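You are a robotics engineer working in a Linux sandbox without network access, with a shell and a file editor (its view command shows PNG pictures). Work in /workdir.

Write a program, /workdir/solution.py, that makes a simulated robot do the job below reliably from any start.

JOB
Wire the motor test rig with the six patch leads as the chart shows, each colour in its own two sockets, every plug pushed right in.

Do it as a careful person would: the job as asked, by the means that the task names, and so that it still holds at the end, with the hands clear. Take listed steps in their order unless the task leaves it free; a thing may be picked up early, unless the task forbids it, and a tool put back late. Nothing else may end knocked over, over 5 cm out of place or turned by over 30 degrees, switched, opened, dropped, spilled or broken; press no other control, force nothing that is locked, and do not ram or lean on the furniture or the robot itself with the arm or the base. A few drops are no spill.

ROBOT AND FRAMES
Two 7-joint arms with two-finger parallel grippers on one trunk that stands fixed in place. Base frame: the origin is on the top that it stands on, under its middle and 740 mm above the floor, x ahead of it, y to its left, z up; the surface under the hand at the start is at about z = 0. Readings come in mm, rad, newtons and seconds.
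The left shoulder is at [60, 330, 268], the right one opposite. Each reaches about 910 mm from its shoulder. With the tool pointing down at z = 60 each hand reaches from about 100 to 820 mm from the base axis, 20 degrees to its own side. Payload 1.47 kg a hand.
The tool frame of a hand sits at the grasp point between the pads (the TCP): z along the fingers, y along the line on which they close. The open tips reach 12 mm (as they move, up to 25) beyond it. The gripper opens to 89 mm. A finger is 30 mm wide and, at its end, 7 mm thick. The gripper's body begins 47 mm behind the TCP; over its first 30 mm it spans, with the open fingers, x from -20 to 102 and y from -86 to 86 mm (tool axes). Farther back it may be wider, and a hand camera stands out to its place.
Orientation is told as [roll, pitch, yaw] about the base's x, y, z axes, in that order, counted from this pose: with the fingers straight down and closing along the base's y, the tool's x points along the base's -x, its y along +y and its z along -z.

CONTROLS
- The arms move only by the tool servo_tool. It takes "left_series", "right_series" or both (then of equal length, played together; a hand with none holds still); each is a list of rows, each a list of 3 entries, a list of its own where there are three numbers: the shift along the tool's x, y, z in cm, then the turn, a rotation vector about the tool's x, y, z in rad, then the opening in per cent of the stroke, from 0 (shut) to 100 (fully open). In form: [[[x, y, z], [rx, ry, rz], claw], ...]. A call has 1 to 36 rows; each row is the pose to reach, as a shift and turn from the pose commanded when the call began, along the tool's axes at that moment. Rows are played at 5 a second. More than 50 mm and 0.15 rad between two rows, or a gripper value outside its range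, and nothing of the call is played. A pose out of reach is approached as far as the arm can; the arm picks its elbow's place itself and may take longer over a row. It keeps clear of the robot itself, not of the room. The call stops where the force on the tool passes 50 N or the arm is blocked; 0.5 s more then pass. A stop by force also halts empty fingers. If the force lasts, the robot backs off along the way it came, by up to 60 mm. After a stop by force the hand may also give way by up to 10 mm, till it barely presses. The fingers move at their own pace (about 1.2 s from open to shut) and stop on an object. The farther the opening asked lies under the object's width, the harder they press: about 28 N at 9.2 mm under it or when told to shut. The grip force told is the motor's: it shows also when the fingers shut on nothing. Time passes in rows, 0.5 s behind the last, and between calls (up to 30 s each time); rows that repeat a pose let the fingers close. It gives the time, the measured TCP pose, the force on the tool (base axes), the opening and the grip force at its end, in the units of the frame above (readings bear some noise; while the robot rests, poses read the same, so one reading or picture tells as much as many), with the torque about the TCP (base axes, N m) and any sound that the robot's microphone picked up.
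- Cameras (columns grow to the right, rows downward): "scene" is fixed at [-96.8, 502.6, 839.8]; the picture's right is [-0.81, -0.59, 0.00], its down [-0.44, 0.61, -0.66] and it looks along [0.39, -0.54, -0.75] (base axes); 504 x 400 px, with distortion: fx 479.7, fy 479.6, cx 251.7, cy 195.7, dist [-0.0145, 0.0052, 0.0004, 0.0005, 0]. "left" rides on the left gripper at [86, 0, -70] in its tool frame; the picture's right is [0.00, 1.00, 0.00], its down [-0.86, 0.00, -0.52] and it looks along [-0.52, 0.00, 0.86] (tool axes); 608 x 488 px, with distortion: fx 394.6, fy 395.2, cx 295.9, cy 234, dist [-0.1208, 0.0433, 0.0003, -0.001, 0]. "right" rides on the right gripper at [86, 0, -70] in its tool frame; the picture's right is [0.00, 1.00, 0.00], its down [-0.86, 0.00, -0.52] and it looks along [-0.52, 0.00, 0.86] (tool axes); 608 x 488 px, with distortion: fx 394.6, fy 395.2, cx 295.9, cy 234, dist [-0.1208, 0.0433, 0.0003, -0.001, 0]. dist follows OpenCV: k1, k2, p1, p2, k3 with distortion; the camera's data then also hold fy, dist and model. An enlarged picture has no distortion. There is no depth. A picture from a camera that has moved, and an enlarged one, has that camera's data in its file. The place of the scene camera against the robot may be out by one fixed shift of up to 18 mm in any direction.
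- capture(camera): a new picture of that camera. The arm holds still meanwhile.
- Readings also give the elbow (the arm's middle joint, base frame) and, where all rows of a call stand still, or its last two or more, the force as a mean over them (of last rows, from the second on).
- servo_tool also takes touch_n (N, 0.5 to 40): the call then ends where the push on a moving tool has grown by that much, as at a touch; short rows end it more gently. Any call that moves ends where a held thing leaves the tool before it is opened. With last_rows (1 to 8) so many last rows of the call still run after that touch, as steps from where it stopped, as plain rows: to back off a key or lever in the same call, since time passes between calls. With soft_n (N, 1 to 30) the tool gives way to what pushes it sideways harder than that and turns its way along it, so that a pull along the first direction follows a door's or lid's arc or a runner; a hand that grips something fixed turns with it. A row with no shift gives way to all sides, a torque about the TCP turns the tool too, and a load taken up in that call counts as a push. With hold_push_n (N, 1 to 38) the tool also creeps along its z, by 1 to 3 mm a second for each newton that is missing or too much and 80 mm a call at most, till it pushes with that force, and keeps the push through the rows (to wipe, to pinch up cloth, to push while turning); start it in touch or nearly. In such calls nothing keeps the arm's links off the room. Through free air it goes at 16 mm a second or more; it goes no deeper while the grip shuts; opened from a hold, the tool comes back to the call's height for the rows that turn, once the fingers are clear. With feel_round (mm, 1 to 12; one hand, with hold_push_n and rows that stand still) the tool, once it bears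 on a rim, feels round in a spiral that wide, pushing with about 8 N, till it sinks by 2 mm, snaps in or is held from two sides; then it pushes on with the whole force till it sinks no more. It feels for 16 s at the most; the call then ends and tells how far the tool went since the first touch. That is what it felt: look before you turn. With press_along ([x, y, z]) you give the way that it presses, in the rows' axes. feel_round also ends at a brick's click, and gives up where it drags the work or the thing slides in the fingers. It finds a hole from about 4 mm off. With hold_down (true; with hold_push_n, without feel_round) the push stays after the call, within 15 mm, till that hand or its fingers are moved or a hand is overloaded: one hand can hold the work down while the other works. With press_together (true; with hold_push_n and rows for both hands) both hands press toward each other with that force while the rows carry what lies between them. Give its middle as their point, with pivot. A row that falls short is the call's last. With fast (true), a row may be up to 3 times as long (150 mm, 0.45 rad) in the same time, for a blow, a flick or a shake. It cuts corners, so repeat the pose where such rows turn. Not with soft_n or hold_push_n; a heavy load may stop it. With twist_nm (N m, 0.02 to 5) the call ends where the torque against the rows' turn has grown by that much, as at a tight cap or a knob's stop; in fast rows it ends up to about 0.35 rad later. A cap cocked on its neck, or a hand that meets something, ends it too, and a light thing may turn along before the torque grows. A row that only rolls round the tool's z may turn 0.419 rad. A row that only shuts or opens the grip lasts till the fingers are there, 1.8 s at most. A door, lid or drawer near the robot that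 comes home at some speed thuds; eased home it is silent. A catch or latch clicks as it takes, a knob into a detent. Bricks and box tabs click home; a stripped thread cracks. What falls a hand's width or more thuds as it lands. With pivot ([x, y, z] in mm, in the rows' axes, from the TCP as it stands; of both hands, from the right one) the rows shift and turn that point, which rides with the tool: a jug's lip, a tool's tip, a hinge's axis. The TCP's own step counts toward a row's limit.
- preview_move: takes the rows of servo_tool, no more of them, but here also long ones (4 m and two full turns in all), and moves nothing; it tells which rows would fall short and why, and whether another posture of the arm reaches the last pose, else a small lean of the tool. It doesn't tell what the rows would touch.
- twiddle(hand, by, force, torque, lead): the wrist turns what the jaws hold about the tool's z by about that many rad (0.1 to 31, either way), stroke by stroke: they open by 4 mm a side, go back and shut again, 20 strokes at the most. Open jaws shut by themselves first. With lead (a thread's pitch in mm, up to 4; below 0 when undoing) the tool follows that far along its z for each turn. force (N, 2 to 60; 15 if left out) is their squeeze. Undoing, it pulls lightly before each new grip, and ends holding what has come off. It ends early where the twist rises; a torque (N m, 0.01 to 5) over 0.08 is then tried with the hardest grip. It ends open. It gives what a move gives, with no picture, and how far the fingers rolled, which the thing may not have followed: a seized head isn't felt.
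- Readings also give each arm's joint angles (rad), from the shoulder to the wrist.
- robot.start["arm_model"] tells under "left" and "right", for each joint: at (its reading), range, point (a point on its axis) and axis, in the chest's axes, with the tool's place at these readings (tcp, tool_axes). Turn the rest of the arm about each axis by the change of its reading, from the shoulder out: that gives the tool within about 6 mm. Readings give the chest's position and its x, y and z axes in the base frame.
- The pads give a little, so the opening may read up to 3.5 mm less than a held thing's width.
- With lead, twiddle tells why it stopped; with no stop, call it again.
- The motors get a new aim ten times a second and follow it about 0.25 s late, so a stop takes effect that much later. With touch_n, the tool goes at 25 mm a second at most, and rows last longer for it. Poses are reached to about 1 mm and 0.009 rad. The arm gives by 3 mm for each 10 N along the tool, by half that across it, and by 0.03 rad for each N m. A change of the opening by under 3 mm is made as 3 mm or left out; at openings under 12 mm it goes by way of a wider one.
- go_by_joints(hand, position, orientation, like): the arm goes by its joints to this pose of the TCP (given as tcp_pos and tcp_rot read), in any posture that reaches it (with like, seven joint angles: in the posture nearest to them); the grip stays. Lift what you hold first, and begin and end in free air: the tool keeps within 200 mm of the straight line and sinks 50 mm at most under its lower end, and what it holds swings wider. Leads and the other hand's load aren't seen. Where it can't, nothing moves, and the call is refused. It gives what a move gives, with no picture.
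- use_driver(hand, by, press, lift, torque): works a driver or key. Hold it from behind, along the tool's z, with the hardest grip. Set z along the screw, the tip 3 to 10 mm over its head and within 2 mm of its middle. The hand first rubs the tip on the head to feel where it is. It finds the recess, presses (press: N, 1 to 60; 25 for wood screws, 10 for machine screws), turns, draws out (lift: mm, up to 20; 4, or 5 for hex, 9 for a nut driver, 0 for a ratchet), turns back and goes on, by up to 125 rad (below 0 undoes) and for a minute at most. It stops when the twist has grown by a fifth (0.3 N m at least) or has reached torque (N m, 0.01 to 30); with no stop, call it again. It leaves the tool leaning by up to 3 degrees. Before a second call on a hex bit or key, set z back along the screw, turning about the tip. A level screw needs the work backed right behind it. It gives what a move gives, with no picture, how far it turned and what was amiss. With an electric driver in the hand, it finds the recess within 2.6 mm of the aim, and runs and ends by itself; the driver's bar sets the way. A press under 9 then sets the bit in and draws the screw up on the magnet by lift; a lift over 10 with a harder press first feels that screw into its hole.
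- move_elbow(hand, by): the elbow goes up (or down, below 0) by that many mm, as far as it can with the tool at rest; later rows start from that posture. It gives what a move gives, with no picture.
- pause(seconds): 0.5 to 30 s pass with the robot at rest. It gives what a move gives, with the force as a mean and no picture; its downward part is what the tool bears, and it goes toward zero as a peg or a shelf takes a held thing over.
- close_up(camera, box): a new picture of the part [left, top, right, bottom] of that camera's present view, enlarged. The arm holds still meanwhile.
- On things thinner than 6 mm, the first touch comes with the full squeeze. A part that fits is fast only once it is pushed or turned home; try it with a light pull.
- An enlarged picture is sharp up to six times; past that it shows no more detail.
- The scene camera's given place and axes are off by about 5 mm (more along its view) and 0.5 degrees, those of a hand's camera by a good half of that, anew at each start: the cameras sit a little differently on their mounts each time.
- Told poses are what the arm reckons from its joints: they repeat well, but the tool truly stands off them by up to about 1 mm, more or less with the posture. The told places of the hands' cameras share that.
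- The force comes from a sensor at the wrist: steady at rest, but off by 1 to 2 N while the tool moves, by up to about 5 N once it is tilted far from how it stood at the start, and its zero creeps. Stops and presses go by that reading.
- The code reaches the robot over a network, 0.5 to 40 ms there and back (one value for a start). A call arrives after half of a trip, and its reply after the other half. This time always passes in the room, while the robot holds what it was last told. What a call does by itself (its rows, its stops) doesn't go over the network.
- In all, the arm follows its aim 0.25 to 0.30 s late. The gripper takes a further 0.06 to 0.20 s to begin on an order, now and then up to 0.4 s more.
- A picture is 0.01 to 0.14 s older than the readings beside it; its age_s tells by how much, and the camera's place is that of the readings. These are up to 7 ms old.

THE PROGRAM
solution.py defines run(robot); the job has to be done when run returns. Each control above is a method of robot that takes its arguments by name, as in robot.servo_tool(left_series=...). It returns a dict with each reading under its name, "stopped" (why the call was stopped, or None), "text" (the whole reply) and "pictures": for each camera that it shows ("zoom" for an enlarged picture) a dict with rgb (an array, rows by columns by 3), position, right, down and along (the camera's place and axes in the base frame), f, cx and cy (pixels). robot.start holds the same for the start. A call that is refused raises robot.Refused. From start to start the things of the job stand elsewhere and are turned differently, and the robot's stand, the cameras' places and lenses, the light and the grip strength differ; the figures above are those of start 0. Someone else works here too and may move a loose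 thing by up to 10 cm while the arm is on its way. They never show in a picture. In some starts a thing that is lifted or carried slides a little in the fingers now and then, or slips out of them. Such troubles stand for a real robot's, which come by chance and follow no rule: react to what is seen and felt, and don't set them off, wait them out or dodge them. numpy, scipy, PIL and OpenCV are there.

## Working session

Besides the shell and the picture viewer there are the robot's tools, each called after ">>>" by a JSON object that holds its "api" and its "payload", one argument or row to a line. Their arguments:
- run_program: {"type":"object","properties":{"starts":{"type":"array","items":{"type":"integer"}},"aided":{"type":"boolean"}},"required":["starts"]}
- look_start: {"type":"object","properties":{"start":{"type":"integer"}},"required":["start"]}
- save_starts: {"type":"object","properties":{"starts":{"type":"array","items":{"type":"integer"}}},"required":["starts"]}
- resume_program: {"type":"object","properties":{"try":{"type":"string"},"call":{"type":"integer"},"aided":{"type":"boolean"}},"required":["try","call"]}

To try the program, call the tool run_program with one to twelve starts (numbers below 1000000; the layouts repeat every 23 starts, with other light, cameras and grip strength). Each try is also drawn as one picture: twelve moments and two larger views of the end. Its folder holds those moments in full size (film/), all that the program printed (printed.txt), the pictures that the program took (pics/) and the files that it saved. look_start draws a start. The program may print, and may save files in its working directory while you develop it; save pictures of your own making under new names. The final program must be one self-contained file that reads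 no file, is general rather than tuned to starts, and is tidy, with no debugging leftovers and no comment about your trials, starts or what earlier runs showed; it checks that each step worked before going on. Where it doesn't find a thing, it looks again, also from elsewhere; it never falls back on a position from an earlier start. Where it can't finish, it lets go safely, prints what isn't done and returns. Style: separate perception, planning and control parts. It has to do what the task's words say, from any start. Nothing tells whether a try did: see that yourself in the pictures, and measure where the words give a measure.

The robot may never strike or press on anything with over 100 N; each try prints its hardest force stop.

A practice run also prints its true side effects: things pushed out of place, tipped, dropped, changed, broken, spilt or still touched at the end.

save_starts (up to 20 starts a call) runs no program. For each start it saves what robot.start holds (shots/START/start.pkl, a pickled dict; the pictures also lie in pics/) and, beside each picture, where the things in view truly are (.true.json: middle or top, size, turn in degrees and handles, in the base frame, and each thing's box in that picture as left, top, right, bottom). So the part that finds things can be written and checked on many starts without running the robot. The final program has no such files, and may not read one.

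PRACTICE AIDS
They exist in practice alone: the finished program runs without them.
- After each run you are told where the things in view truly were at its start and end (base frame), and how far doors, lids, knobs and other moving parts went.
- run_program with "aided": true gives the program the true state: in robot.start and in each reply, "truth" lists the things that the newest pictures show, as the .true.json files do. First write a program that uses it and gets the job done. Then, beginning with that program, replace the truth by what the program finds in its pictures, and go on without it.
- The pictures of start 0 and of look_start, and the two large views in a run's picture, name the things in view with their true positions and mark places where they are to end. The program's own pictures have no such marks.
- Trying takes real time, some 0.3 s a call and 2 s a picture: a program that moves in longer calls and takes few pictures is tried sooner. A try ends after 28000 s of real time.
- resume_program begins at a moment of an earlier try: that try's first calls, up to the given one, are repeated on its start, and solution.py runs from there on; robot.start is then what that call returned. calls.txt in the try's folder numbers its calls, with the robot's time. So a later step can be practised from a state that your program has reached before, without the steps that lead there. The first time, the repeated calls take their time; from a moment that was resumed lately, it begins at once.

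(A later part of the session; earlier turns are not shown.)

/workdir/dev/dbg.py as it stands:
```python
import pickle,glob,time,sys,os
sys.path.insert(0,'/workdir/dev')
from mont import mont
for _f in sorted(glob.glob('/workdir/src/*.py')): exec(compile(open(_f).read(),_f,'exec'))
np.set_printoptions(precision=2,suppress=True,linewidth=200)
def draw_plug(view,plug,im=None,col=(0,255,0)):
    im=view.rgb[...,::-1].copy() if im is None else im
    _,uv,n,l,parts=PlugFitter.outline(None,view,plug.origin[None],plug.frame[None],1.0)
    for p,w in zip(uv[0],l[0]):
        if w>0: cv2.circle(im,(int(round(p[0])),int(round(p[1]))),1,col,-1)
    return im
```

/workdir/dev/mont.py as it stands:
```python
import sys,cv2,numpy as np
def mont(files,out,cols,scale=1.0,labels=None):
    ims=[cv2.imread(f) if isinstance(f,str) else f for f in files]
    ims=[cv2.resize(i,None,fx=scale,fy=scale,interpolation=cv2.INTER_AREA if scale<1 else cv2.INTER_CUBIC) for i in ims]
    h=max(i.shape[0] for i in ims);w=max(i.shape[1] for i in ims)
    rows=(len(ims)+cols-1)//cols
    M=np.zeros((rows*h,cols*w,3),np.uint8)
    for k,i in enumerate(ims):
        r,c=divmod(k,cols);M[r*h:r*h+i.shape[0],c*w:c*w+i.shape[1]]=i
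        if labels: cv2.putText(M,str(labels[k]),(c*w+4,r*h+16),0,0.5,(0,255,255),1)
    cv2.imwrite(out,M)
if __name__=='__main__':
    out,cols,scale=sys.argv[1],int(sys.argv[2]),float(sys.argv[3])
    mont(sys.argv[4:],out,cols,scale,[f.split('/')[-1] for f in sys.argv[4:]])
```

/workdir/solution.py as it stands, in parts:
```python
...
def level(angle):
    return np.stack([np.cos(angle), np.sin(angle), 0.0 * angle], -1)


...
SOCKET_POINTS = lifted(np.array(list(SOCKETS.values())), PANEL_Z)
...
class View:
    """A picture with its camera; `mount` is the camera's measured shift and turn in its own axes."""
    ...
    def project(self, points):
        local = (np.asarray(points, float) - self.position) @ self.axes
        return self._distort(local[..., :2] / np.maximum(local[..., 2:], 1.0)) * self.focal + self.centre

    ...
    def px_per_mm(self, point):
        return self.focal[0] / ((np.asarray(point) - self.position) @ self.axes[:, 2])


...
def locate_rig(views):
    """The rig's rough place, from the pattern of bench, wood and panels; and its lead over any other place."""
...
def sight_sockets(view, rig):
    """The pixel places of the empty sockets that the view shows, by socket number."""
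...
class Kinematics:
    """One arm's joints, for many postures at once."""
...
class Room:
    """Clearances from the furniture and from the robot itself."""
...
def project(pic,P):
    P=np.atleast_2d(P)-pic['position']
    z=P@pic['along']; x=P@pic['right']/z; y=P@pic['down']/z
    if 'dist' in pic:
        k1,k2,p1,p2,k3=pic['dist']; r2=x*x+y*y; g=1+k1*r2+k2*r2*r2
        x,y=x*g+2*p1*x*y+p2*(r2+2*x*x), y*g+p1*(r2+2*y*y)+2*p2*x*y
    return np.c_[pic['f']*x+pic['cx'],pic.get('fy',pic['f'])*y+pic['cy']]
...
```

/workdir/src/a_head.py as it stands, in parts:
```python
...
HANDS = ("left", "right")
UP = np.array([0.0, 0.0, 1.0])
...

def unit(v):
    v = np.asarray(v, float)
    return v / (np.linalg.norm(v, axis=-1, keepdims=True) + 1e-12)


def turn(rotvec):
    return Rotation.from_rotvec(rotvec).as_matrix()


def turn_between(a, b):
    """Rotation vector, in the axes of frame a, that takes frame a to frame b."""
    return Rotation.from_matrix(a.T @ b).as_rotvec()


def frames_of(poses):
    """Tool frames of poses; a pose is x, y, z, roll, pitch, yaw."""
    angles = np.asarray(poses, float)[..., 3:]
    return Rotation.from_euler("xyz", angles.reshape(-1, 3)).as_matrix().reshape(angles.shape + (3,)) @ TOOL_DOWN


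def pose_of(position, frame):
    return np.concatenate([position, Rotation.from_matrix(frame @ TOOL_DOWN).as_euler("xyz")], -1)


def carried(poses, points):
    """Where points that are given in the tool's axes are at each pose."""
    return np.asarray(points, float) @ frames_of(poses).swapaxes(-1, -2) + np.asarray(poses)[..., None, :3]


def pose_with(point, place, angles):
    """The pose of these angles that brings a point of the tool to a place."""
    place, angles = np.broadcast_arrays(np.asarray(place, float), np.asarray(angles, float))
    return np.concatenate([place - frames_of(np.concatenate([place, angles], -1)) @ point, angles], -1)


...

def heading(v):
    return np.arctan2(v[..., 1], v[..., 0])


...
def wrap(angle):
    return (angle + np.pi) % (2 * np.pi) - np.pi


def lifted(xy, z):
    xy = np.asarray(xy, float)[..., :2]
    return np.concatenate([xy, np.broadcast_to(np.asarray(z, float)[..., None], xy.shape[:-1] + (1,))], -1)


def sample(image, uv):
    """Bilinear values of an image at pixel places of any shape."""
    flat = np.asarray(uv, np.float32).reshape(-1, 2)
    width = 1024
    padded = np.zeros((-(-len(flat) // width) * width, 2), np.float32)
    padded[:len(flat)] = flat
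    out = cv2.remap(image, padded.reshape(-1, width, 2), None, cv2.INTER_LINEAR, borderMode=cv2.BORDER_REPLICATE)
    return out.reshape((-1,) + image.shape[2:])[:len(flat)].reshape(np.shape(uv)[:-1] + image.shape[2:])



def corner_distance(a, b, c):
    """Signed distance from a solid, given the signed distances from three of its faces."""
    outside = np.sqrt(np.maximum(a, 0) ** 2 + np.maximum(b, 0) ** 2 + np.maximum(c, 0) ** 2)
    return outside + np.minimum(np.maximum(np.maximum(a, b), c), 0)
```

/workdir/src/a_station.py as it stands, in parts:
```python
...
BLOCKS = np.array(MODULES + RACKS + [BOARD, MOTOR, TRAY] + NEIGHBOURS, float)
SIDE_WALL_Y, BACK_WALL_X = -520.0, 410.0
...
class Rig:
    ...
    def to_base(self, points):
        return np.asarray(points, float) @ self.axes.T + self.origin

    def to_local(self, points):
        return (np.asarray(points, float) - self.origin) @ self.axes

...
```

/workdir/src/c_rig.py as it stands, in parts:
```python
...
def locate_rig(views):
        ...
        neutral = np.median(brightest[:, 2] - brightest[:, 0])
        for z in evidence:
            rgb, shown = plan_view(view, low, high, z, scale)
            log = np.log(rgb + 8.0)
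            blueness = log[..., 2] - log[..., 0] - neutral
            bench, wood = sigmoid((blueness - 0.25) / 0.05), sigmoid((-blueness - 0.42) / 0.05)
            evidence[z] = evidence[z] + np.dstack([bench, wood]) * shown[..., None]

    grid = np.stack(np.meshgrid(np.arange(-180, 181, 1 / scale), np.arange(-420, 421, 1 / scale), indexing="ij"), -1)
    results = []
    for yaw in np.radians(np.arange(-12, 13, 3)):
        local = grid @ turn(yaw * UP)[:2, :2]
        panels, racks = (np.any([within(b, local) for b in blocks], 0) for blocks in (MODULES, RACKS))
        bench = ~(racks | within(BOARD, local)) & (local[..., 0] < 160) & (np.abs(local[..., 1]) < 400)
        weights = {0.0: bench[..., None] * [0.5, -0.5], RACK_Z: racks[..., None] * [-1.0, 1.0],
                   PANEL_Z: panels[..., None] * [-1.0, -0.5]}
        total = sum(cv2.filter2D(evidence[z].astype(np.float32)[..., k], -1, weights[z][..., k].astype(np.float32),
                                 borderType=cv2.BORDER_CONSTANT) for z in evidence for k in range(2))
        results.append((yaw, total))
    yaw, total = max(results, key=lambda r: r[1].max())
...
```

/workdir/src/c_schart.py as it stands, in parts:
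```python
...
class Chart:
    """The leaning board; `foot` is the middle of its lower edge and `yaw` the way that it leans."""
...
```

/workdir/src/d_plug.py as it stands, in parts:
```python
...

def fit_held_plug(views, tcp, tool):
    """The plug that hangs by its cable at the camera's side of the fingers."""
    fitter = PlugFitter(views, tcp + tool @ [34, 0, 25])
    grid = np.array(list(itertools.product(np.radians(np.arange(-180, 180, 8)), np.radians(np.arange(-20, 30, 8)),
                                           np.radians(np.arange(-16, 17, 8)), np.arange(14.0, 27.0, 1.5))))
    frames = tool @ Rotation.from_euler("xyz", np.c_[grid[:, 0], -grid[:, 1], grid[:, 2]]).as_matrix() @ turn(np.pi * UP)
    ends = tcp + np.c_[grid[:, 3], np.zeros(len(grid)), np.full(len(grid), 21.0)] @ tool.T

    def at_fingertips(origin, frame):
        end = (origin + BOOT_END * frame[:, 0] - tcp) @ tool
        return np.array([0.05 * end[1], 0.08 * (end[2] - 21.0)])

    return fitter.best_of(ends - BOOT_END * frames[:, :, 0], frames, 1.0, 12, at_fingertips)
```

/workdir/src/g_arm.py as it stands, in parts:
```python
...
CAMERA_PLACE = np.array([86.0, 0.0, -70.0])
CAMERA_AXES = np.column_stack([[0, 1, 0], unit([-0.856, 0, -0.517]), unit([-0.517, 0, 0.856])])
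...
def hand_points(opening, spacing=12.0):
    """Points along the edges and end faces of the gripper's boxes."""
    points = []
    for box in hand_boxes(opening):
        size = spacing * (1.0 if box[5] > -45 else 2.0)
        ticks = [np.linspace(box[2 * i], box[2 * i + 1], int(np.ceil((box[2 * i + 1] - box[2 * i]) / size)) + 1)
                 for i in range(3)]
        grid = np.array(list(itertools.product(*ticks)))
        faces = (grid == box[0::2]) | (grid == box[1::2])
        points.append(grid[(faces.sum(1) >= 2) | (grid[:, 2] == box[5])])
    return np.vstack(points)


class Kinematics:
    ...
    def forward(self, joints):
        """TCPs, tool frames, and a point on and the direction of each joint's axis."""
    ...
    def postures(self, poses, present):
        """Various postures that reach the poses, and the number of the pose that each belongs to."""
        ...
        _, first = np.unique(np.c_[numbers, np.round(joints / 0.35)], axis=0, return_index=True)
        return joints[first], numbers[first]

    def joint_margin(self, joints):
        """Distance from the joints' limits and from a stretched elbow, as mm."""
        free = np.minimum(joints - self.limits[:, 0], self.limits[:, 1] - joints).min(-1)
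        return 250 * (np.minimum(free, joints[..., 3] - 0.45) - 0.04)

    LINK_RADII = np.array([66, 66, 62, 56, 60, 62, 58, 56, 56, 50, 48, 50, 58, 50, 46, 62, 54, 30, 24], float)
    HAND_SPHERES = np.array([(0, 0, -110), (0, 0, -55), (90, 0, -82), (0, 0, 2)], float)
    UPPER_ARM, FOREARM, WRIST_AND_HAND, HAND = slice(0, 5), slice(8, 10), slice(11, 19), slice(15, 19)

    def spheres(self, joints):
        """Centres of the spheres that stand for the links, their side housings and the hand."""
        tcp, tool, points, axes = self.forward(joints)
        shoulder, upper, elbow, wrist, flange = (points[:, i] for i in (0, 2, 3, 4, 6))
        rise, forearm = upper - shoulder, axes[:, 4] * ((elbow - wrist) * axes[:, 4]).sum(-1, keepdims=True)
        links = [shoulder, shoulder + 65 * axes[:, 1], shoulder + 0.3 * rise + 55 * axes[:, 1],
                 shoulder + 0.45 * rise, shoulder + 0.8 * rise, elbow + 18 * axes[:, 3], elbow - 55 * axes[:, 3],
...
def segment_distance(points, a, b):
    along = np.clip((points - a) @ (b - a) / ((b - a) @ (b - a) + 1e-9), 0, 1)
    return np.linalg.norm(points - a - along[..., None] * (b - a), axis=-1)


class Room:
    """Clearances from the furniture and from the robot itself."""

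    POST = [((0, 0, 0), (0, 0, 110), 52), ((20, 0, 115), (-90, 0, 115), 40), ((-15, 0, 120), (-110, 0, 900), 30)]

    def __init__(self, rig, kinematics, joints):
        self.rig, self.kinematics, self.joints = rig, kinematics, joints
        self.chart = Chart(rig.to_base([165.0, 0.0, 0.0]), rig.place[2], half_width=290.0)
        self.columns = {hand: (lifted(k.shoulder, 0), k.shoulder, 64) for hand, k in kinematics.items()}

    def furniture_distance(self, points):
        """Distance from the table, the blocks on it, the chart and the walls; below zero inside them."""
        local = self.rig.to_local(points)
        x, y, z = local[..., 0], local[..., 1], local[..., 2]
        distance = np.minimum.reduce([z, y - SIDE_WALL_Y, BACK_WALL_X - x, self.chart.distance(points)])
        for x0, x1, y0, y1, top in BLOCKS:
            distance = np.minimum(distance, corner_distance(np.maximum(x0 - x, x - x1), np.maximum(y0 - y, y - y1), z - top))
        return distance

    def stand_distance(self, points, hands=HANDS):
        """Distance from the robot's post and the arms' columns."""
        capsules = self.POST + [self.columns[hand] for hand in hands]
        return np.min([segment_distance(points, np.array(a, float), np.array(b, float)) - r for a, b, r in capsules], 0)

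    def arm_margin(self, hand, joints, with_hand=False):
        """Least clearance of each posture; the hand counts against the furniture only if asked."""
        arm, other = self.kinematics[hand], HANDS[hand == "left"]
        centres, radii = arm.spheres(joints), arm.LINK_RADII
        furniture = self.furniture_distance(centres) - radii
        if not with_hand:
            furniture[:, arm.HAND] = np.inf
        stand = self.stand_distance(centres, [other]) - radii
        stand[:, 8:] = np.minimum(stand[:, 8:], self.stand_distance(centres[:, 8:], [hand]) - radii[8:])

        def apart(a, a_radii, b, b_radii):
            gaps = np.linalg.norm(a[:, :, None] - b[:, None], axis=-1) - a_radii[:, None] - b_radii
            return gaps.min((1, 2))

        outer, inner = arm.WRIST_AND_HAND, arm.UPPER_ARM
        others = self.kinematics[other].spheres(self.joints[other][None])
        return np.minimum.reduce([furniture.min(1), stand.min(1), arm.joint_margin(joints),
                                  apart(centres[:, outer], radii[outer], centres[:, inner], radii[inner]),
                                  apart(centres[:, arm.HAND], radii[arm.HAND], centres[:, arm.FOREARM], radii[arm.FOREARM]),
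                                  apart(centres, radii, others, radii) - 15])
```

View /workdir/view/a.png

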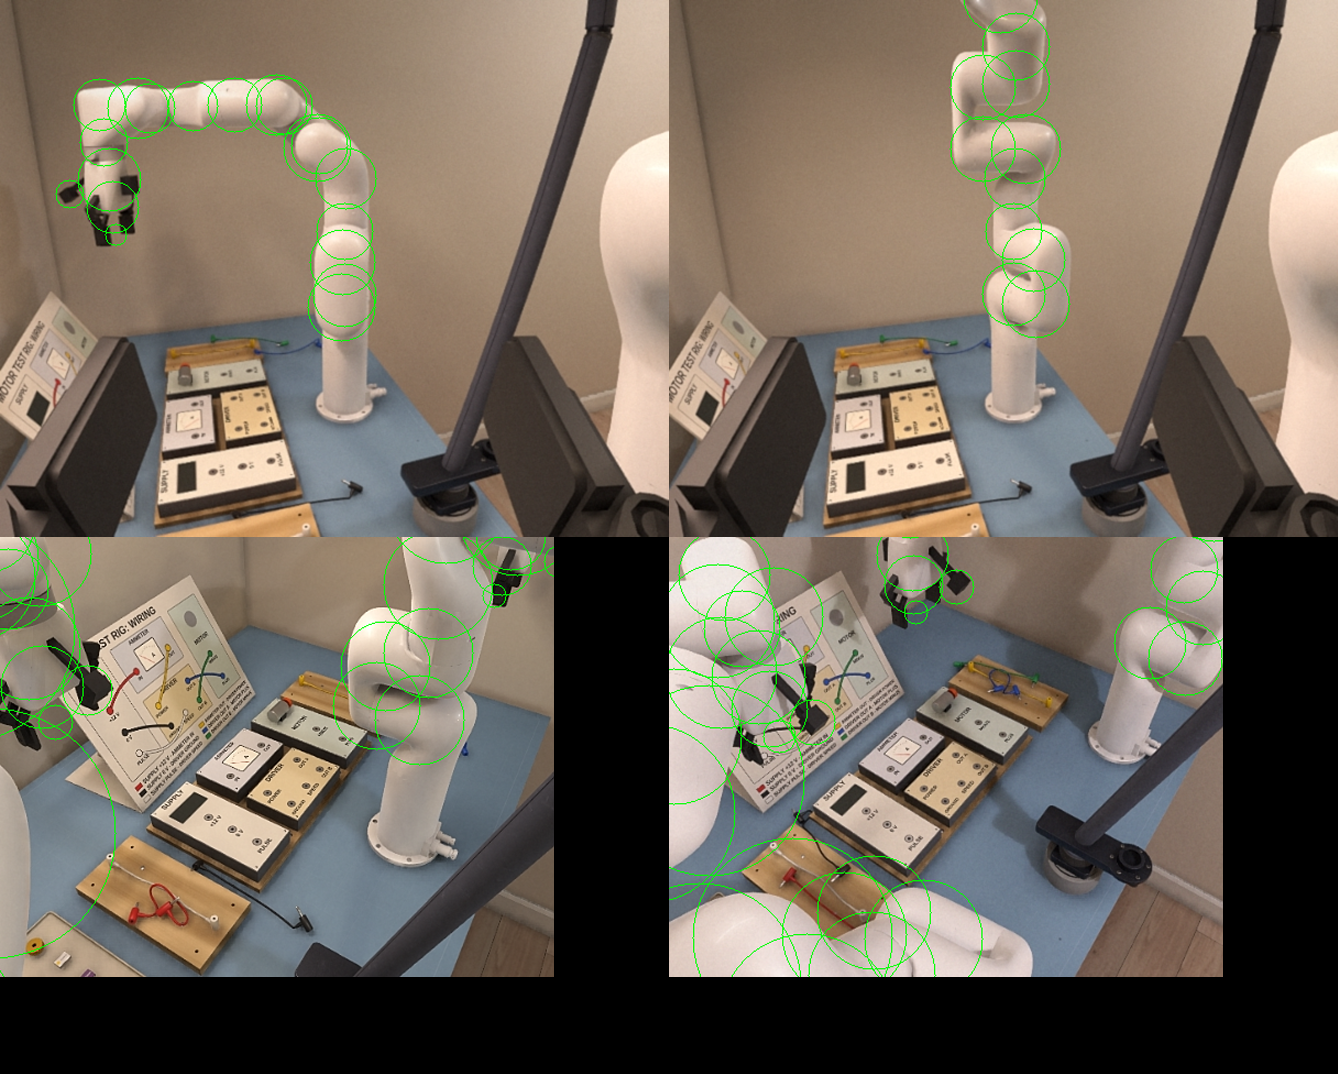

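```bash
cd /workdir && python3 - <<'E'
s=open('src/g_arm.py').read()
s=s.replace("50, 46, 62, 54, 30, 24], float)","50, 46, 62, 54, 30, 24, 34, 34], float)")
s=s.replace("(90, 0, -82), (0, 0, 2)], float)","(90, 0, -82), (0, 0, 2), (0, 50, -18), (0, -50, -18)], float)")
s=s.replace("slice(11, 19), slice(15, 19)","slice(11, 21), slice(15, 21)")
a=s.index('class Room:')
s=s[:a]+'''class Room:
    """Clearances from the furniture and from the robot itself; `joints` holds both arms' present postures."""

    POST = [((0, 0, 0), (0, 0, 70), 52), ((55, 0, 90), (-90, 0, 90), 40),
            ((-24, 0, 100), (-165, 0, 720), 24), ((-165, 0, 720), (-60, 0, 980), 60)]
    LEAD_HEIGHT = 25.0

    def __init__(self, rig, kinematics, joints):
        self.rig, self.kinematics, self.joints = rig, kinematics, joints
        self.chart = Chart(rig.to_base([165.0, 0.0, 0.0]), rig.place[2], half_width=290.0)
        self.columns = {hand: [(lifted(k.shoulder, 0), k.shoulder, 50), (lifted(k.shoulder, -50),) * 2 + (82,)]
                        for hand, k in kinematics.items()}

    def furniture_distance(self, points):
        """Distance from the table, the blocks on it, the chart and the walls; below zero inside them."""
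        local = self.rig.to_local(points)
        x, y, z = local[..., 0], local[..., 1], local[..., 2]
        distance = np.minimum.reduce([z, y - SIDE_WALL_Y, BACK_WALL_X - x, self.chart.distance(points)])
        for x0, x1, y0, y1, top in BLOCKS:
            block = corner_distance(np.maximum(x0 - x, x - x1), np.maximum(y0 - y, y - y1), z - top)
            distance = np.minimum(distance, block)
        return distance

    def stand_distance(self, points, hands=HANDS):
        """Distance from the robot's post and the arms' columns."""
        capsules = self.POST + [capsule for hand in hands for capsule in self.columns[hand]]
        return np.min([segment_distance(points, np.array(a, float), np.array(b, float)) - r for a, b, r in capsules], 0)

    def arm_margin(self, hand, joints, with_hand=False):
        """Least clearance of each posture; the hand counts against what stands on the table only if asked."""
        arm, other = self.kinematics[hand], other_hand(hand)
        centres, radii = arm.spheres(joints), arm.LINK_RADII
        fixed = np.minimum(self.furniture_distance(centres), self.stand_distance(centres, [other]))
        fixed[:, 8:] = np.minimum(fixed[:, 8:], self.stand_distance(centres[:, 8:], [hand]))
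        fixed[:, arm.HAND] += -self.LEAD_HEIGHT if with_hand else np.inf

        def apart(part, others, other_radii):
            squares = ((centres[:, part] ** 2).sum(-1)[:, :, None] + (others ** 2).sum(-1)[:, None]
                       - 2 * centres[:, part] @ others.swapaxes(1, 2))
            return (np.sqrt(np.maximum(squares, 0)) - radii[part, None] - other_radii).min((1, 2))

        return np.minimum.reduce([
            (fixed - radii).min(1), arm.joint_margin(joints),
            apart(arm.WRIST_AND_HAND, centres[:, arm.UPPER_ARM], radii[arm.UPPER_ARM]),
            apart(arm.HAND, centres[:, arm.FOREARM], radii[arm.FOREARM]),
            apart(slice(None), self.kinematics[other].spheres(self.joints[other][None]), radii) - 15])

    def robot_hides(self, hand, joints, eyes, points):
        """For each posture of an arm and its camera's place: which of the points lie behind a part of the robot."""
        arm, other = self.kinematics[hand], other_hand(hand)
        still = list(zip(self.kinematics[other].spheres(self.joints[other][None])[0], arm.LINK_RADII))
        for a, b, radius in self.POST + [column[0] for column in self.columns.values()]:
            count = int(np.linalg.norm(np.subtract(b, a)) / radius) + 2
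            still += [(centre, radius) for centre in np.linspace(a, b, count)]
        centres = np.concatenate([arm.spheres(joints)[:, :12], np.tile([c for c, _ in still], (len(joints), 1, 1))], 1)
        radii = np.r_[arm.LINK_RADII[:12], [r for _, r in still]]
        sights, offsets = points - eyes[:, None], centres - eyes[:, None]
        along = np.clip(unit(sights) @ offsets.swapaxes(1, 2), 0, np.linalg.norm(sights, axis=-1, keepdims=True))
        beside = (offsets ** 2).sum(-1)[:, None] - 2 * along * (unit(sights) @ offsets.swapaxes(1, 2)) + along ** 2
        return (beside < radii ** 2).any(-1)
'''
open('src/g_arm.py','w').write(s)
s=open('src/a_head.py').read()
s=s.replace('''def unit(v):''','''def other_hand(hand):
    return HANDS[hand == "left"]


def unit(v):''',1).replace("\n\n\n\ndef corner","\n\n\ndef corner")
s=s.replace('''def sample(image, uv):''','''def grid(*ticks):
    """All combinations of the ticks, one to a row."""
    return np.stack(np.meshgrid(*ticks, indexing="ij"), -1).reshape(-1, len(ticks)).astype(float)


def sample(image, uv):''',1)
open('src/a_head.py','w').write(s)
s=open('src/g_arm.py').read()
s=s.replace('''        grid = np.array(list(itertools.product(*ticks)))
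        faces = (grid == box[0::2]) | (grid == box[1::2])
        points.append(grid[(faces.sum(1) >= 2) | (grid[:, 2] == box[5])])''','''        inside = grid(*ticks)
        faces = (inside == box[0::2]) | (inside == box[1::2])
        points.append(inside[(faces.sum(1) >= 2) | (inside[:, 2] == box[5])])''')
open('src/g_arm.py','w').write(s)
s=open('src/c_rig.py').read()
s=s.replace("    grid = np.stack(np.meshgrid(np.arange(-180","    cells = np.stack(np.meshgrid(np.arange(-180").replace("local = grid @ turn","local = cells @ turn")
open('src/c_rig.py','w').write(s)
s=open('src/d_plug.py').read()
open('dev/old_fit_held.py','w').write(s[s.index('def fit_held_plug'):])
s=s[:s.index('def fit_held_plug')].rstrip()+'\n'
open('src/d_plug.py','w').write(s)
E
cat > src/h_moves.py <<'E'


# ======================================================================
# Planning: moves through free air, and where to look from
# ======================================================================

SIGHT = unit(CAMERA_AXES @ [0.0, -0.22, 1.0])
JOINT_WEIGHTS = np.array([1.0, 1.0, 1.0, 1.0, 0.8, 0.8, 0.6])
SAFE_MARGIN = 20.0


def travel_cost(start, goals):
    change = np.abs(goals - start) * JOINT_WEIGHTS
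    return change.max(-1) + 0.15 * change.sum(-1)


def tightness(margin):
    """A cost that grows as a clearance shrinks."""
    return np.where(margin > 0, (np.maximum(45 - margin, 0) / 22) ** 2, np.inf)


def free_path(room, hand, goal, rng):
    """Postures that lead to the goal by straight joint moves, or None."""
    start = room.joints[hand]
    need = min(SAFE_MARGIN, *(room.arm_margin(hand, np.array([start, goal]), True) - 3))

    def clear(a, b):
        a, b = (x.copy() for x in np.broadcast_arrays(np.atleast_2d(a), np.atleast_2d(b)))
        good = np.ones(len(a), bool)
        for shares in (np.arange(1, 4) / 4, np.arange(1, 16, 2) / 16, np.r_[2:32:8, 6:32:8, 1:32:2] / 32):
            if good.any():
                between = a[good, None] + shares[:, None] * (b - a)[good, None]
                good[good] = room.arm_margin(hand, between.reshape(-1, 7), True).reshape(-1, len(shares)).min(1) > need
        return good

    if clear(start, goal)[0]:
        return [goal]
    spread = rng.uniform(0.1, 0.9, (500, 1))
    vias = start + rng.uniform(0, 1, (500, 1)) * (goal - start) + spread * rng.normal(size=(500, 7))
    vias = vias[room.arm_margin(hand, vias, True) > SAFE_MARGIN + 10]
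    vias = vias[np.argsort(travel_cost(start, vias) + travel_cost(vias, goal))[:160]]
    from_start, to_goal = clear(start, vias), clear(vias, goal)
    if (from_start & to_goal).any():
        return [vias[from_start & to_goal][0], goal]
    for first in vias[from_start][:25]:
        seconds = vias[to_goal][:25]
        linked = clear(first, seconds) if len(seconds) else np.zeros(0, bool)
        if linked.any():
            return [first, seconds[linked][0], goal]
    return None


def in_picture(poses, points):
    """For each pose, which points the hand camera shows clear of the open fingers."""
    local = (points - carried(poses, CAMERA_PLACE[None])) @ (frames_of(poses) @ CAMERA_AXES)
    x, y = (local[..., i] / np.maximum(local[..., 2], 1.0) for i in range(2))
    return (np.abs(x) < 0.74) & (y > -0.58) & (y < 0.11)


def look_choices(room, hand, points, distance, toward=-UP, unlike=(), new_yaw=False):
    """Postures for a look at some points along about `toward`, with their costs; `unlike` lists earlier looks' poses."""
    points = np.atleast_2d(points)
    angles = grid([-0.4, 0.0, 0.4], np.arange(-0.7, 1.5, 0.35), np.arange(12) * np.pi / 6)
    poses = pose_with(CAMERA_PLACE + distance * SIGHT, points.mean(0), angles)
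    sights = frames_of(poses) @ SIGHT
    costs = 5.0 * np.arccos(np.clip(sights @ toward, -1, 1)) ** 2 + 12.0 * (1 - in_picture(poses, points).mean(1))
    for earlier in unlike:
        if new_yaw:
            costs += 5.0 * np.maximum(1.5 - np.abs(wrap(angles[:, 2] - earlier[5])), 0)
        else:
            before = unit(points.mean(0) - carried(earlier, CAMERA_PLACE[None])[0])
            costs += 14.0 * np.maximum(0.5 - np.arccos(np.clip(sights @ before, -1, 1)), 0)
    best = np.argsort(costs)[:60]
    joints, numbers = room.kinematics[hand].postures(poses[best], room.joints[hand])
    numbers = best[numbers]
    if len(joints) == 0:
        return joints, np.zeros(0)
    hidden = room.robot_hides(hand, joints, carried(poses[numbers], CAMERA_PLACE[None])[:, 0], points)
    return joints, (costs[numbers] + 12.0 * hidden.mean(1) + 0.6 * travel_cost(room.joints[hand], joints)
                    + tightness(room.arm_margin(hand, joints, True)))


def parking_choices(room, hand):
    """Upright postures that leave the bench to the other arm, with their costs."""
    arm = room.kinematics[hand]
    bearings = np.sign(arm.shoulder[1]) * arm.sense * np.array([0.0, 0.3, 0.6, 0.9])
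    joints = np.array([[bearing, -0.45, 0.0, 1.5, 0.0, 1.9, 0.0] for bearing in bearings])
    joints[:, 6] = np.clip(room.joints[hand][6], -2.0, 2.0)
    return joints, 0.5 * (0.9 - np.abs(bearings)) + tightness(room.arm_margin(hand, joints, True))
E
cat > src/k_control.py <<'E'


# ======================================================================
# Control: the robot's tools, with the latest readings
# ======================================================================

STROKE = 89.0


class Setback(Exception):
    """A step didn't work; the job decides what to try next."""


class Arms:
    def __init__(self, robot):
        self.robot = robot
        self.poses, self.joints, self.openings, self.forces = {}, {}, {}, {}
        self._read(robot.start)
        self.claws = {hand: float(np.clip(100 * self.openings[hand] / STROKE, 0, 100)) for hand in HANDS}

    def _read(self, reply):
        for hand in HANDS:
            if hand + "_tcp_pos" in reply:
                self.poses[hand] = np.r_[reply[hand + "_tcp_pos"], reply[hand + "_tcp_rot"]]
                self.joints[hand] = np.array(reply[hand + "_joint angles"], float)
                self.openings[hand] = reply[hand + "_opening"]
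                self.forces[hand] = np.array(reply[hand + "_ft_force"], float)
        return reply

    def follow(self, hand, route, opening=None, **options):
        """Plays a route of closely spaced poses, and returns the last call's reply."""
        if opening is not None:
            self.claws[hand] = float(np.clip(100 * opening / STROKE, 0, 100))
        for first in range(0, len(route), 36):
            now, part = self.poses[hand], np.asarray(route[first:first + 36])
            frame = frames_of(now)
            shifts, turns = (part[:, :3] - now[:3]) @ frame / 10, turn_between(frame, frames_of(part))
            rows = [[shift.tolist(), spin.tolist(), self.claws[hand]] for shift, spin in zip(shifts, turns)]
            try:
                reply = self._read(self.robot.servo_tool(**{hand + "_series": rows}, **options))
            except self.robot.Refused as refusal:
                raise Setback(f"the {hand} arm refused a move: {refusal}") from refusal
            if reply["stopped"]:
                break
        return reply

    def move(self, hand, goal, step=35.0, **options):
        """A straight move, in rows of `step` mm at most."""
        return self.follow(hand, straight_route(self.poses[hand], goal, step), **options)

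    def reach(self, hand, route, tolerance=4.0, **options):
        """Plays a route through free air, and checks that the hand got to its end."""
        reply = self.follow(hand, route, **options)
        miss = np.linalg.norm(self.poses[hand][:3] - route[-1][:3])
        slant = np.linalg.norm(turn_between(frames_of(self.poses[hand]), frames_of(route[-1])))
        if miss > tolerance or slant > 0.05:
            raise Setback(f"the {hand} hand fell {miss:.0f} mm and {slant:.2f} rad short: {reply['stopped']}")

    def set_opening(self, hand, opening):
        return self.follow(hand, [self.poses[hand]], opening)

    def swing(self, hand, kinematics, joints):
        """A straight move of the joints; one that the robot refuses is shortened. Tells whether the arm moved."""
        start = self.joints[hand]
        longest = min(1.0, 1.7 / (np.abs(joints - start).max() + 1e-9))
        for share in (longest, longest / 2, longest / 4):
            aim = start + share * (joints - start)
            tcp, tool, _, _ = kinematics.forward(aim[None])
            pose = pose_of(tcp[0], tool[0])
            try:
                reply = self._read(self.robot.go_by_joints(hand=hand, position=pose[:3].tolist(),
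                                                           orientation=pose[3:].tolist(), like=aim.tolist()))
            except self.robot.Refused:
                continue
            if reply["stopped"]:
                raise Setback(f"the {hand} arm was stopped: {reply['stopped']}")
            return aim
        return None

    def picture(self, camera, box=None):
        if box is None:
            return self.robot.capture(camera=camera)["pictures"][camera]
        return self.robot.close_up(camera=camera, box=[int(round(edge)) for edge in box])["pictures"]["zoom"]
E
python3 - <<'E'
s=open('/workdir/src/a_head.py').read()
s=s.replace('''    return Rotation.from_matrix(a.T @ b).as_rotvec()''','''    return Rotation.from_matrix(a.swapaxes(-1, -2) @ b).as_rotvec()''')
s=s.replace('''def heading(v):''','''def straight_route(start, goal, step, turn_step=0.12):
    """Evenly spaced poses after `start` up to `goal`, along a straight line and the shortest turn."""
    frame = frames_of(start)
    shift, spin = goal[:3] - start[:3], turn_between(frame, frames_of(goal))
    count = int(np.ceil(max(np.linalg.norm(shift) / step, np.linalg.norm(spin) / turn_step, 1e-6)))
    shares = np.arange(1, count + 1)[:, None] / count
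    return pose_of(start[:3] + shares * shift, frame @ turn(shares * spin))


def heading(v):''')
open('/workdir/src/a_head.py','w').write(s)
E
python3 - <<'E'
import json,glob,pickle,numpy as np
st=pickle.load(open('/workdir/shots/0/start.pkl','rb')); print({k:v for k,v in st['pictures']['left'].items() if k!='rgb'})
print(open('/workdir/runs/021_start14/calls.txt').read()[:1500])
rigs=pickle.load(open('/workdir/dev/rigs.pkl','rb')); P=[]
for n in range(23):
    seen={}
    for f in glob.glob(f'/workdir/shots/{n}/pics/*.true.json'):
        t=json.load(open(f)); t=t if isinstance(t,list) else t.get('things',t)
        for o in t:
            if 'plug' in o['name']: seen[tuple(o['centre'])]=o
    for c,o in seen.items(): P.append((c[0]-rigs[n][0],c[1]-rigs[n][1],c[2],o['tilt']))
P=np.array(P); print(len(P))
for s in (1,-1):
    Q=P[P[:,1]*s>0]; print(len(Q),np.percentile(Q[:,:3],[0,2,10,50,90,98,100],axis=0).round().T)
E
```

```text
{'position': array([319.8, 222.4, 356. ]), 'right': array([-0.001 ,  1.    ,  0.0022]), 'down': array([ 8.560e-01, -4.000e-04,  5.169e-01]), 'along': array([ 0.5169,  0.0024, -0.856 ]), 'f': 394.6, 'cx': 295.9, 'cy': 234.0, 'fy': 395.2, 'dist': array([-0.1208,  0.0433,  0.0003, -0.001 ,  0.    ]), 'model': 'radial', 'age_s': 0.042}
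1 1.7 s go_by_joints
2 3.4 s go_by_joints
3 5.0 s go_by_joints
4 6.9 s go_by_joints
5 9.8 s go_by_joints
6 11.6 s go_by_joints
7 13.4 s go_by_joints
8 15.2 s go_by_joints
9 15.2 s capture
10 17.6 s go_by_joints
11 20.6 s go_by_joints
12 20.6 s capture
13 23.1 s go_by_joints
14 25.6 s servo_tool
15 27.5 s go_by_joints
16 28.9 s go_by_joints
17 28.9 s close_up
18 30.5 s go_by_joints
19 32.2 s go_by_joints
20 32.2 s close_up

228
135 [[-205. -196. -154.    8.  155.  201.  328.]
 [ 199.  214.  243.  301.  349.  385.  408.]
 [   5.    6.    6.   24.   28.   37.   40.]]
93 [[-280. -190. -136.   -2.  148.  190.  258.]
 [-424. -353. -322. -295. -242. -230. -222.]
 [   5.    6.    7.   25.   27.   33.   35.]]
```

```bash
cd /workdir && cat > src/l_cell.py <<'E'


# ======================================================================
# Control: getting about the workstation and looking at things
# ======================================================================

class Cell:
    """The two arms in their room."""

    def __init__(self, robot):
        self.arms = Arms(robot)
        self.rng = np.random.default_rng(0)
        self.mounts = {hand: np.zeros(6) for hand in HANDS}
        self.kinematics = {hand: Kinematics(robot.start, hand) for hand in HANDS}
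        self.parked = set()
        rig, lead = locate_rig([View(picture) for picture in robot.start["pictures"].values()])
        if lead < 1.2:
            rig, lead = locate_rig([View(self.arms.picture(camera)) for camera in ("scene",) + HANDS])
        if lead < 1.1:
            raise Setback("the rig is not to be seen")
        self.room = Room(rig, self.kinematics, self.arms.joints)

    @property
    def rig(self):
        return self.room.rig

    def go(self, hand, goal):
        """Brings an arm to a posture through free air. Tells whether there was a way."""
        path = []
        for _ in range(16):
            if np.abs(self.arms.joints[hand] - goal).max() < 0.06:
                return True
            path = path or free_path(self.room, hand, goal, self.rng)
            if not path:
                return False
            self.parked.discard(hand)
            aim = self.arms.swing(hand, self.kinematics[hand], path[0])
            if aim is None:
                return False
            if np.abs(self.arms.joints[hand] - aim).max() > 0.06:
                path = []
            elif np.allclose(aim, path[0]):
                path = path[1:]
        return False

    def go_to_best(self, hand, joints, costs):
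        for k in np.argsort(costs)[:4]:
            if np.isfinite(costs[k]) and self.go(hand, joints[k]):
                return
        raise Setback(f"the {hand} arm has no way to get there")

    def park(self, hand):
        if hand not in self.parked:
            self.go_to_best(hand, *parking_choices(self.room, hand))
            self.parked.add(hand)

    def aim_camera(self, hand, points, distance, **wishes):
        self.park(other_hand(hand))
        self.go_to_best(hand, *look_choices(self.room, hand, points, distance, **wishes))

    def view(self, hand):
        return View(self.arms.picture(hand), self.mounts[hand])

    def enlarged(self, hand, points, border):
        """An enlarged view of the points, with a border in mm round them."""
        points = np.atleast_2d(points)
        camera = self.lenses[hand].moved_to(self.arms.poses[hand])
        uv = camera.project(points)
        pad = border * camera.px_per_mm(points.mean(0))
        low, high = uv.min(0) - pad, uv.max(0) + pad
        half = np.minimum(max(((high - low) / camera.size).max(), 1 / 6), 1.0) * camera.size / 2
        centre = np.clip((low + high) / 2, half, camera.size - half)
        return View(self.arms.picture(hand, np.r_[centre - half, centre + half]), self.mounts[hand])

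    def calibrate(self):
        """Measures the rig's place and the hand cameras' mounts from looks at the sockets."""
        sighted = []
        for hand in HANDS:
            sockets = self.rig.to_base(SOCKET_POINTS)
            near = sockets[np.argsort(np.linalg.norm(sockets - self.kinematics[hand].shoulder, axis=1))[:9]]
            poses, good = [], 0
            while good < 3 and len(poses) < 6:
                self.aim_camera(hand, near, 270.0, unlike=poses, new_yaw=True)
                poses.append(self.arms.poses[hand])
                picture = self.arms.picture(hand)
                seen = sight_sockets(View(picture), self.rig)
                if len(seen) >= 5:
                    sighted.append((hand, picture, seen))
                    good += 1
            if good < 2:
                raise Setback(f"the {hand} camera doesn't find the sockets")
        rig, self.mounts, misfit = calibrate(sighted, self.rig)
        print("calib", rig.place, self.mounts, misfit, [len(s[2]) for s in sighted])
        if misfit > 2.0:
            raise Setback("the sockets seen don't fit the rig")
        self.room = Room(rig, self.kinematics, self.arms.joints)
E
python3 - <<'E'
s=open('/workdir/src/l_cell.py').read()
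s=s.replace('''        camera = self.lenses[hand].moved_to(self.arms.poses[hand])
''','''        camera = self.camera(hand)
''').replace('''    def view(self, hand):''','''    def camera(self, hand):
        """The hand's camera as it stands now, without a new picture."""
        pose = self.arms.poses[hand]
        right, down, along = (frames_of(pose) @ CAMERA_AXES).T
        place = dict(position=carried(pose, CAMERA_PLACE[None])[0], right=right, down=down, along=along)
        return View({**self.first_pictures[hand], **place}, self.mounts[hand])

    def view(self, hand):''').replace('''        self.parked = set()
''','''        self.parked = set()
        self.first_pictures = robot.start["pictures"]
''').replace("for picture in robot.start[\"pictures\"].values()","for picture in self.first_pictures.values()")
open('/workdir/src/l_cell.py','w').write(s)
E
cat > dev/rec.py <<'E'

import pickle, time
np.set_printoptions(precision=3, suppress=True, linewidth=200)
class Recorder:
    """Logs every call without the pixels."""
    def __init__(s, robot):
        s.robot, s.start, s.Refused, s.log = robot, robot.start, robot.Refused, []
        s.note('start', {}, robot.start)
    def note(s, name, kw, o):
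        e = {k: v for k, v in o.items() if k not in ('pictures',)}
        e['pictures'] = {c: {k: v for k, v in p.items() if k != 'rgb'} for c, p in o.get('pictures', {}).items()}
        s.log.append((name, kw, e)); s.last = o
    def save(s): pickle.dump(s.log, open('log.pkl', 'wb'))
    def __getattr__(s, name):
        def call(**kw):
            try: o = getattr(s.robot, name)(**kw)
            except s.Refused as r:
                print('REFUSED', name, r); s.log.append((name, kw, str(r))); raise
            s.note(name, kw, o)
            if name == 'go_by_joints':
                d = np.abs(np.array(o[kw['hand'] + '_joint angles']) - kw['like']).max()
                if d > 0.03: print('swing off by', round(d, 2), np.array(kw['like']), np.array(o[kw['hand'] + '_joint angles']))
            return o
        return call
E
cat > dev/e18.py <<'E'
def run(robot):
    r=Recorder(robot); t0=time.process_time()
    try:
        c=Cell(r); c.calibrate()
        for h,s in (('right',-1),('left',1)):
            zone=c.rig.to_base(grid(np.linspace(-200,200,5),s*np.array([205,305,405]),[15]))
            poses=[]
            for k in range(2):
                c.aim_camera(h,zone,370,unlike=poses); poses.append(c.arms.poses[h]); c.view(h)
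                for x in (-100,100): c.enlarged(h,c.rig.to_base(grid([x-100,x+100],s*np.array([215,395]),[15])),5)
            ch=c.room.chart; pts=ch.foot+30*level(ch.yaw)+grid([-200,0,200],[20,150,280])@np.array([ch.left,ch.upward])
            c.aim_camera(h,pts,470,toward=-ch.facing); c.view(h)
        pickle.dump((c.rig.place,c.mounts),open('cal.pkl','wb'))
    except Setback as e: print('SETBACK',e)
    r.save(); print('cpu',time.process_time()-t0,'calls',len(r.log))
E
cat > dev/mk.sh <<'E'
#!/bin/bash
cd /workdir; cat src/*.py dev/rec.py "$@" > solution.py; python3 -m py_compile solution.py && echo built
E
chmod +x dev/mk.sh; dev/mk.sh dev/e18.py
cat > dev/t.py <<'E'
exec(open('/workdir/dev/dbg.py').read())
for n in (0,14,12):
    st=pickle.load(open(f'shots/{n}/start.pkl','rb'))
    class R: start=st
    t=time.time(); c=Cell(R); print(n,c.rig.place,time.time()-t)
    def go(h,j,costs):
        k=np.argmin(costs); t=time.time(); p=free_path(c.room,h,j[k],c.rng); print('  ',h,len(j),round(costs[k],2),j[k],p and len(p),round(time.time()-t,2),c.room.arm_margin(h,j[k][None],True)); c.arms.joints[h]=j[k]
        tcp,tool,_,_=c.kinematics[h].forward(j[k][None]); c.arms.poses[h]=pose_of(tcp[0],tool[0]); print('      ',c.arms.poses[h])
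    for h in HANDS:
        go(other_hand(h),*parking_choices(c.room,other_hand(h)))
        so=c.rig.to_base(SOCKET_POINTS); near=so[np.argsort(np.linalg.norm(so-c.kinematics[h].shoulder,axis=1))[:9]]; ps=[]
        for i in range(3):
            go(h,*look_choices(c.room,h,near,270,unlike=ps,new_yaw=True)); ps.append(c.arms.poses[h])
        ch=c.room.chart; pts=ch.foot+30*level(ch.yaw)+grid([-200,0,200],[20,150,280])@np.array([ch.left,ch.upward])
        go(h,*look_choices(c.room,h,pts,470,toward=-ch.facing))
print(ch.facing)
E
python3 dev/t.py
```

```text
built
0 [336. -16.   0.] 0.5525908470153809
   right 4 0.45 [-0.   -0.45  0.    1.5   0.    1.9  -2.  ] 1 0.0 [92.98]
       [ 359.85 -330.09  564.44    0.17   -0.08   -1.15]
   left 506 0.64 [ 1.35  0.07 -0.72  1.99  0.26  1.39 -2.6 ] 1 0.0 [103.65]
       [360.83  41.11 216.68  -0.     0.35   0.  ]
   left 546 1.53 [ 0.22 -1.08  0.76  2.79  0.7   1.   -0.06] 1 0.0 [83.04]
       [243.17  72.64 216.68   0.     0.35   2.62]
   left 495 4.72 [-0.25 -0.61  0.97  2.34  0.52  1.23  0.95] 1 0.0 [86.64]
       [298.36  41.45 227.71   0.     0.    -2.62]
   left 517 1.16 [-0.02 -1.11  1.02  2.44  0.1   0.72  0.94] 1 0.0 [44.82]
       [305.98 -16.   376.57   0.     1.05   3.14]
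   left 4 0.0 [-0.9  -0.45  0.    1.5   0.    1.9   0.94] 1 0.0 [153.44]
       [246.5  565.07 564.53   0.16   0.11  -1.29]
   right 587 0.57 [ 0.08  0.06  0.56  2.    0.18  1.38 -2.56] 1 0.0 [101.2]
       [365.05 -50.22 216.68  -0.     0.35  -0.  ]
   right 587 1.51 [-0.1  -1.3   1.03  2.6   0.85  1.27  0.38] 1 0.0 [70.42]
       [238.95 -50.22 216.68  -0.     0.35   3.14]
   right 552 3.25 [-0.84 -0.37  1.75  1.94  0.14  1.41 -0.74] 1 0.0 [123.34]
       [302.    14.09 216.22   0.    -0.35  -1.57]
   right 552 0.98 [ 0.06 -0.89  0.81  2.32  0.14  0.99 -2.37] 1 0.0 [119.47]
       [307.82 -16.   378.77   0.    -0.7   -0.  ]
14 [ 324. -320.    0.] 0.44446682929992676
   right 4 0.0 [-0.9  -0.45  0.    1.5   0.    1.9   1.59] 1 0.0 [153.39]
       [ 246.39 -565.05  564.61   -0.19   -0.      0.65]
   left 375 1.08 [ 0.6   0.37  0.35  1.76  0.48  0.96 -2.41] 1 0.0 [99.19]
       [ 343.8  -190.57  202.91   -0.4     0.35    0.  ]
   left 441 2.12 [ 1.6   0.68 -0.63  1.2   0.38  1.38  0.49] 1 0.0 [38.13]
       [ 286.36 -263.22  227.71    0.      0.      2.62]
   left 254 4.57 [ 1.6   0.67 -0.63  1.21  0.38  1.37  1.53] 1 0.0 [43.23]
       [ 286.36 -262.55  227.71    0.      0.     -2.62]
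   left 324 2.74 [ 1.34 -0.13 -0.05  2.15 -1.35  0.75  1.96] 1 0.0 [74.76]
       [ 319.67 -173.92  361.84    0.4     1.05   -3.14]
   left 4 0.0 [-0.9  -0.45  0.    1.5   0.    1.9   1.96] 1 0.0 [145.51]
       [246.31 564.75 564.64   0.18  -0.07  -0.29]
   right 533 0.85 [-0.85 -0.53  0.77  2.4   0.28  1.51  2.85] 1 0.0 [41.42]
       [ 330.16 -320.    216.68    0.      0.35   -0.  ]
   right 553 1.92 [ 0.42 -1.05 -0.28  2.78 -0.24  1.4   0.32] 1 0.0 [79.64]
       [ 267.78 -320.    227.71    0.      0.      3.14]
   right 499 5.45 [-0.02 -0.9  -0.46  2.74 -0.03  1.36  1.28] 1 0.0 [59.41]
       [ 267.11 -384.31  216.22    0.     -0.35    1.57]
   right 557 0.8 [-0.73 -1.57  0.22  2.71  0.64  1.4   2.56] 1 0.0 [43.83]
       [ 295.82 -320.    378.77   -0.     -0.7    -0.  ]
12 [ 280. -264.    0.] 0.5997292995452881
   right 4 0.0 [-0.9  -0.45  0.    1.5   0.    1.9   1.66] 1 0.01 [121.71]
       [ 246.36 -565.02  564.57   -0.19   -0.02    0.59]
   left 455 0.41 [ 0.93  0.58  0.14  1.27  0.22  1.47 -2.13] 1 0.01 [59.26]
       [ 304.83 -206.89  216.68   -0.      0.35   -0.  ]
   left 482 2.47 [0.86 0.07 0.17 2.09 0.46 0.85 0.22] 1 0.01 [71.28]
       [ 278.52 -144.59  213.05    0.4     0.      2.62]
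   left 314 5.66 [0.88 0.08 0.18 2.05 0.38 0.87 1.87] 1 0.0 [96.73]
       [ 273.93 -151.2   216.22   -0.     -0.35   -2.09]
   left 376 2.31 [ 0.23 -0.67  0.92  2.44 -0.6   0.35  1.53] 1 0.01 [89.58]
       [ 275.67 -117.92  361.84    0.4     1.05   -3.14]
   left 4 0.0 [-0.9  -0.45  0.    1.5   0.    1.9   1.53] 1 0.01 [125.4]
       [246.25 564.98 564.52   0.19   0.01  -0.71]
   right 571 1.76 [ 0.25 -1.16 -0.    2.83 -0.    1.46 -0.28] 1 0.01 [49.48]
       [ 232.36 -286.55  227.71    0.     -0.     -2.62]
   right 502 2.46 [-1.39 -0.28  1.74  2.13  0.1   1.65  2.84] 1 0.01 [43.5]
       [ 334.94 -227.33  184.47   -0.      0.7     0.52]
   right 560 4.77 [-0.42 -0.58  1.4   2.37  0.06  1.53  1.92] 1 0.01 [70.05]
       [ 239.57 -155.74  173.26    0.4     0.7     2.09]
   right 604 1.8 [-1.03 -1.07  0.47  2.05  0.66  1.76  2.65] 1 0.01 [40.43]
       [ 353.53 -264.    463.79    0.     -0.35   -0.  ]
[-0.89  0.    0.45]
```

```bash
cd /workdir && dev/mk.sh dev/e18.py
```

```text
built
```

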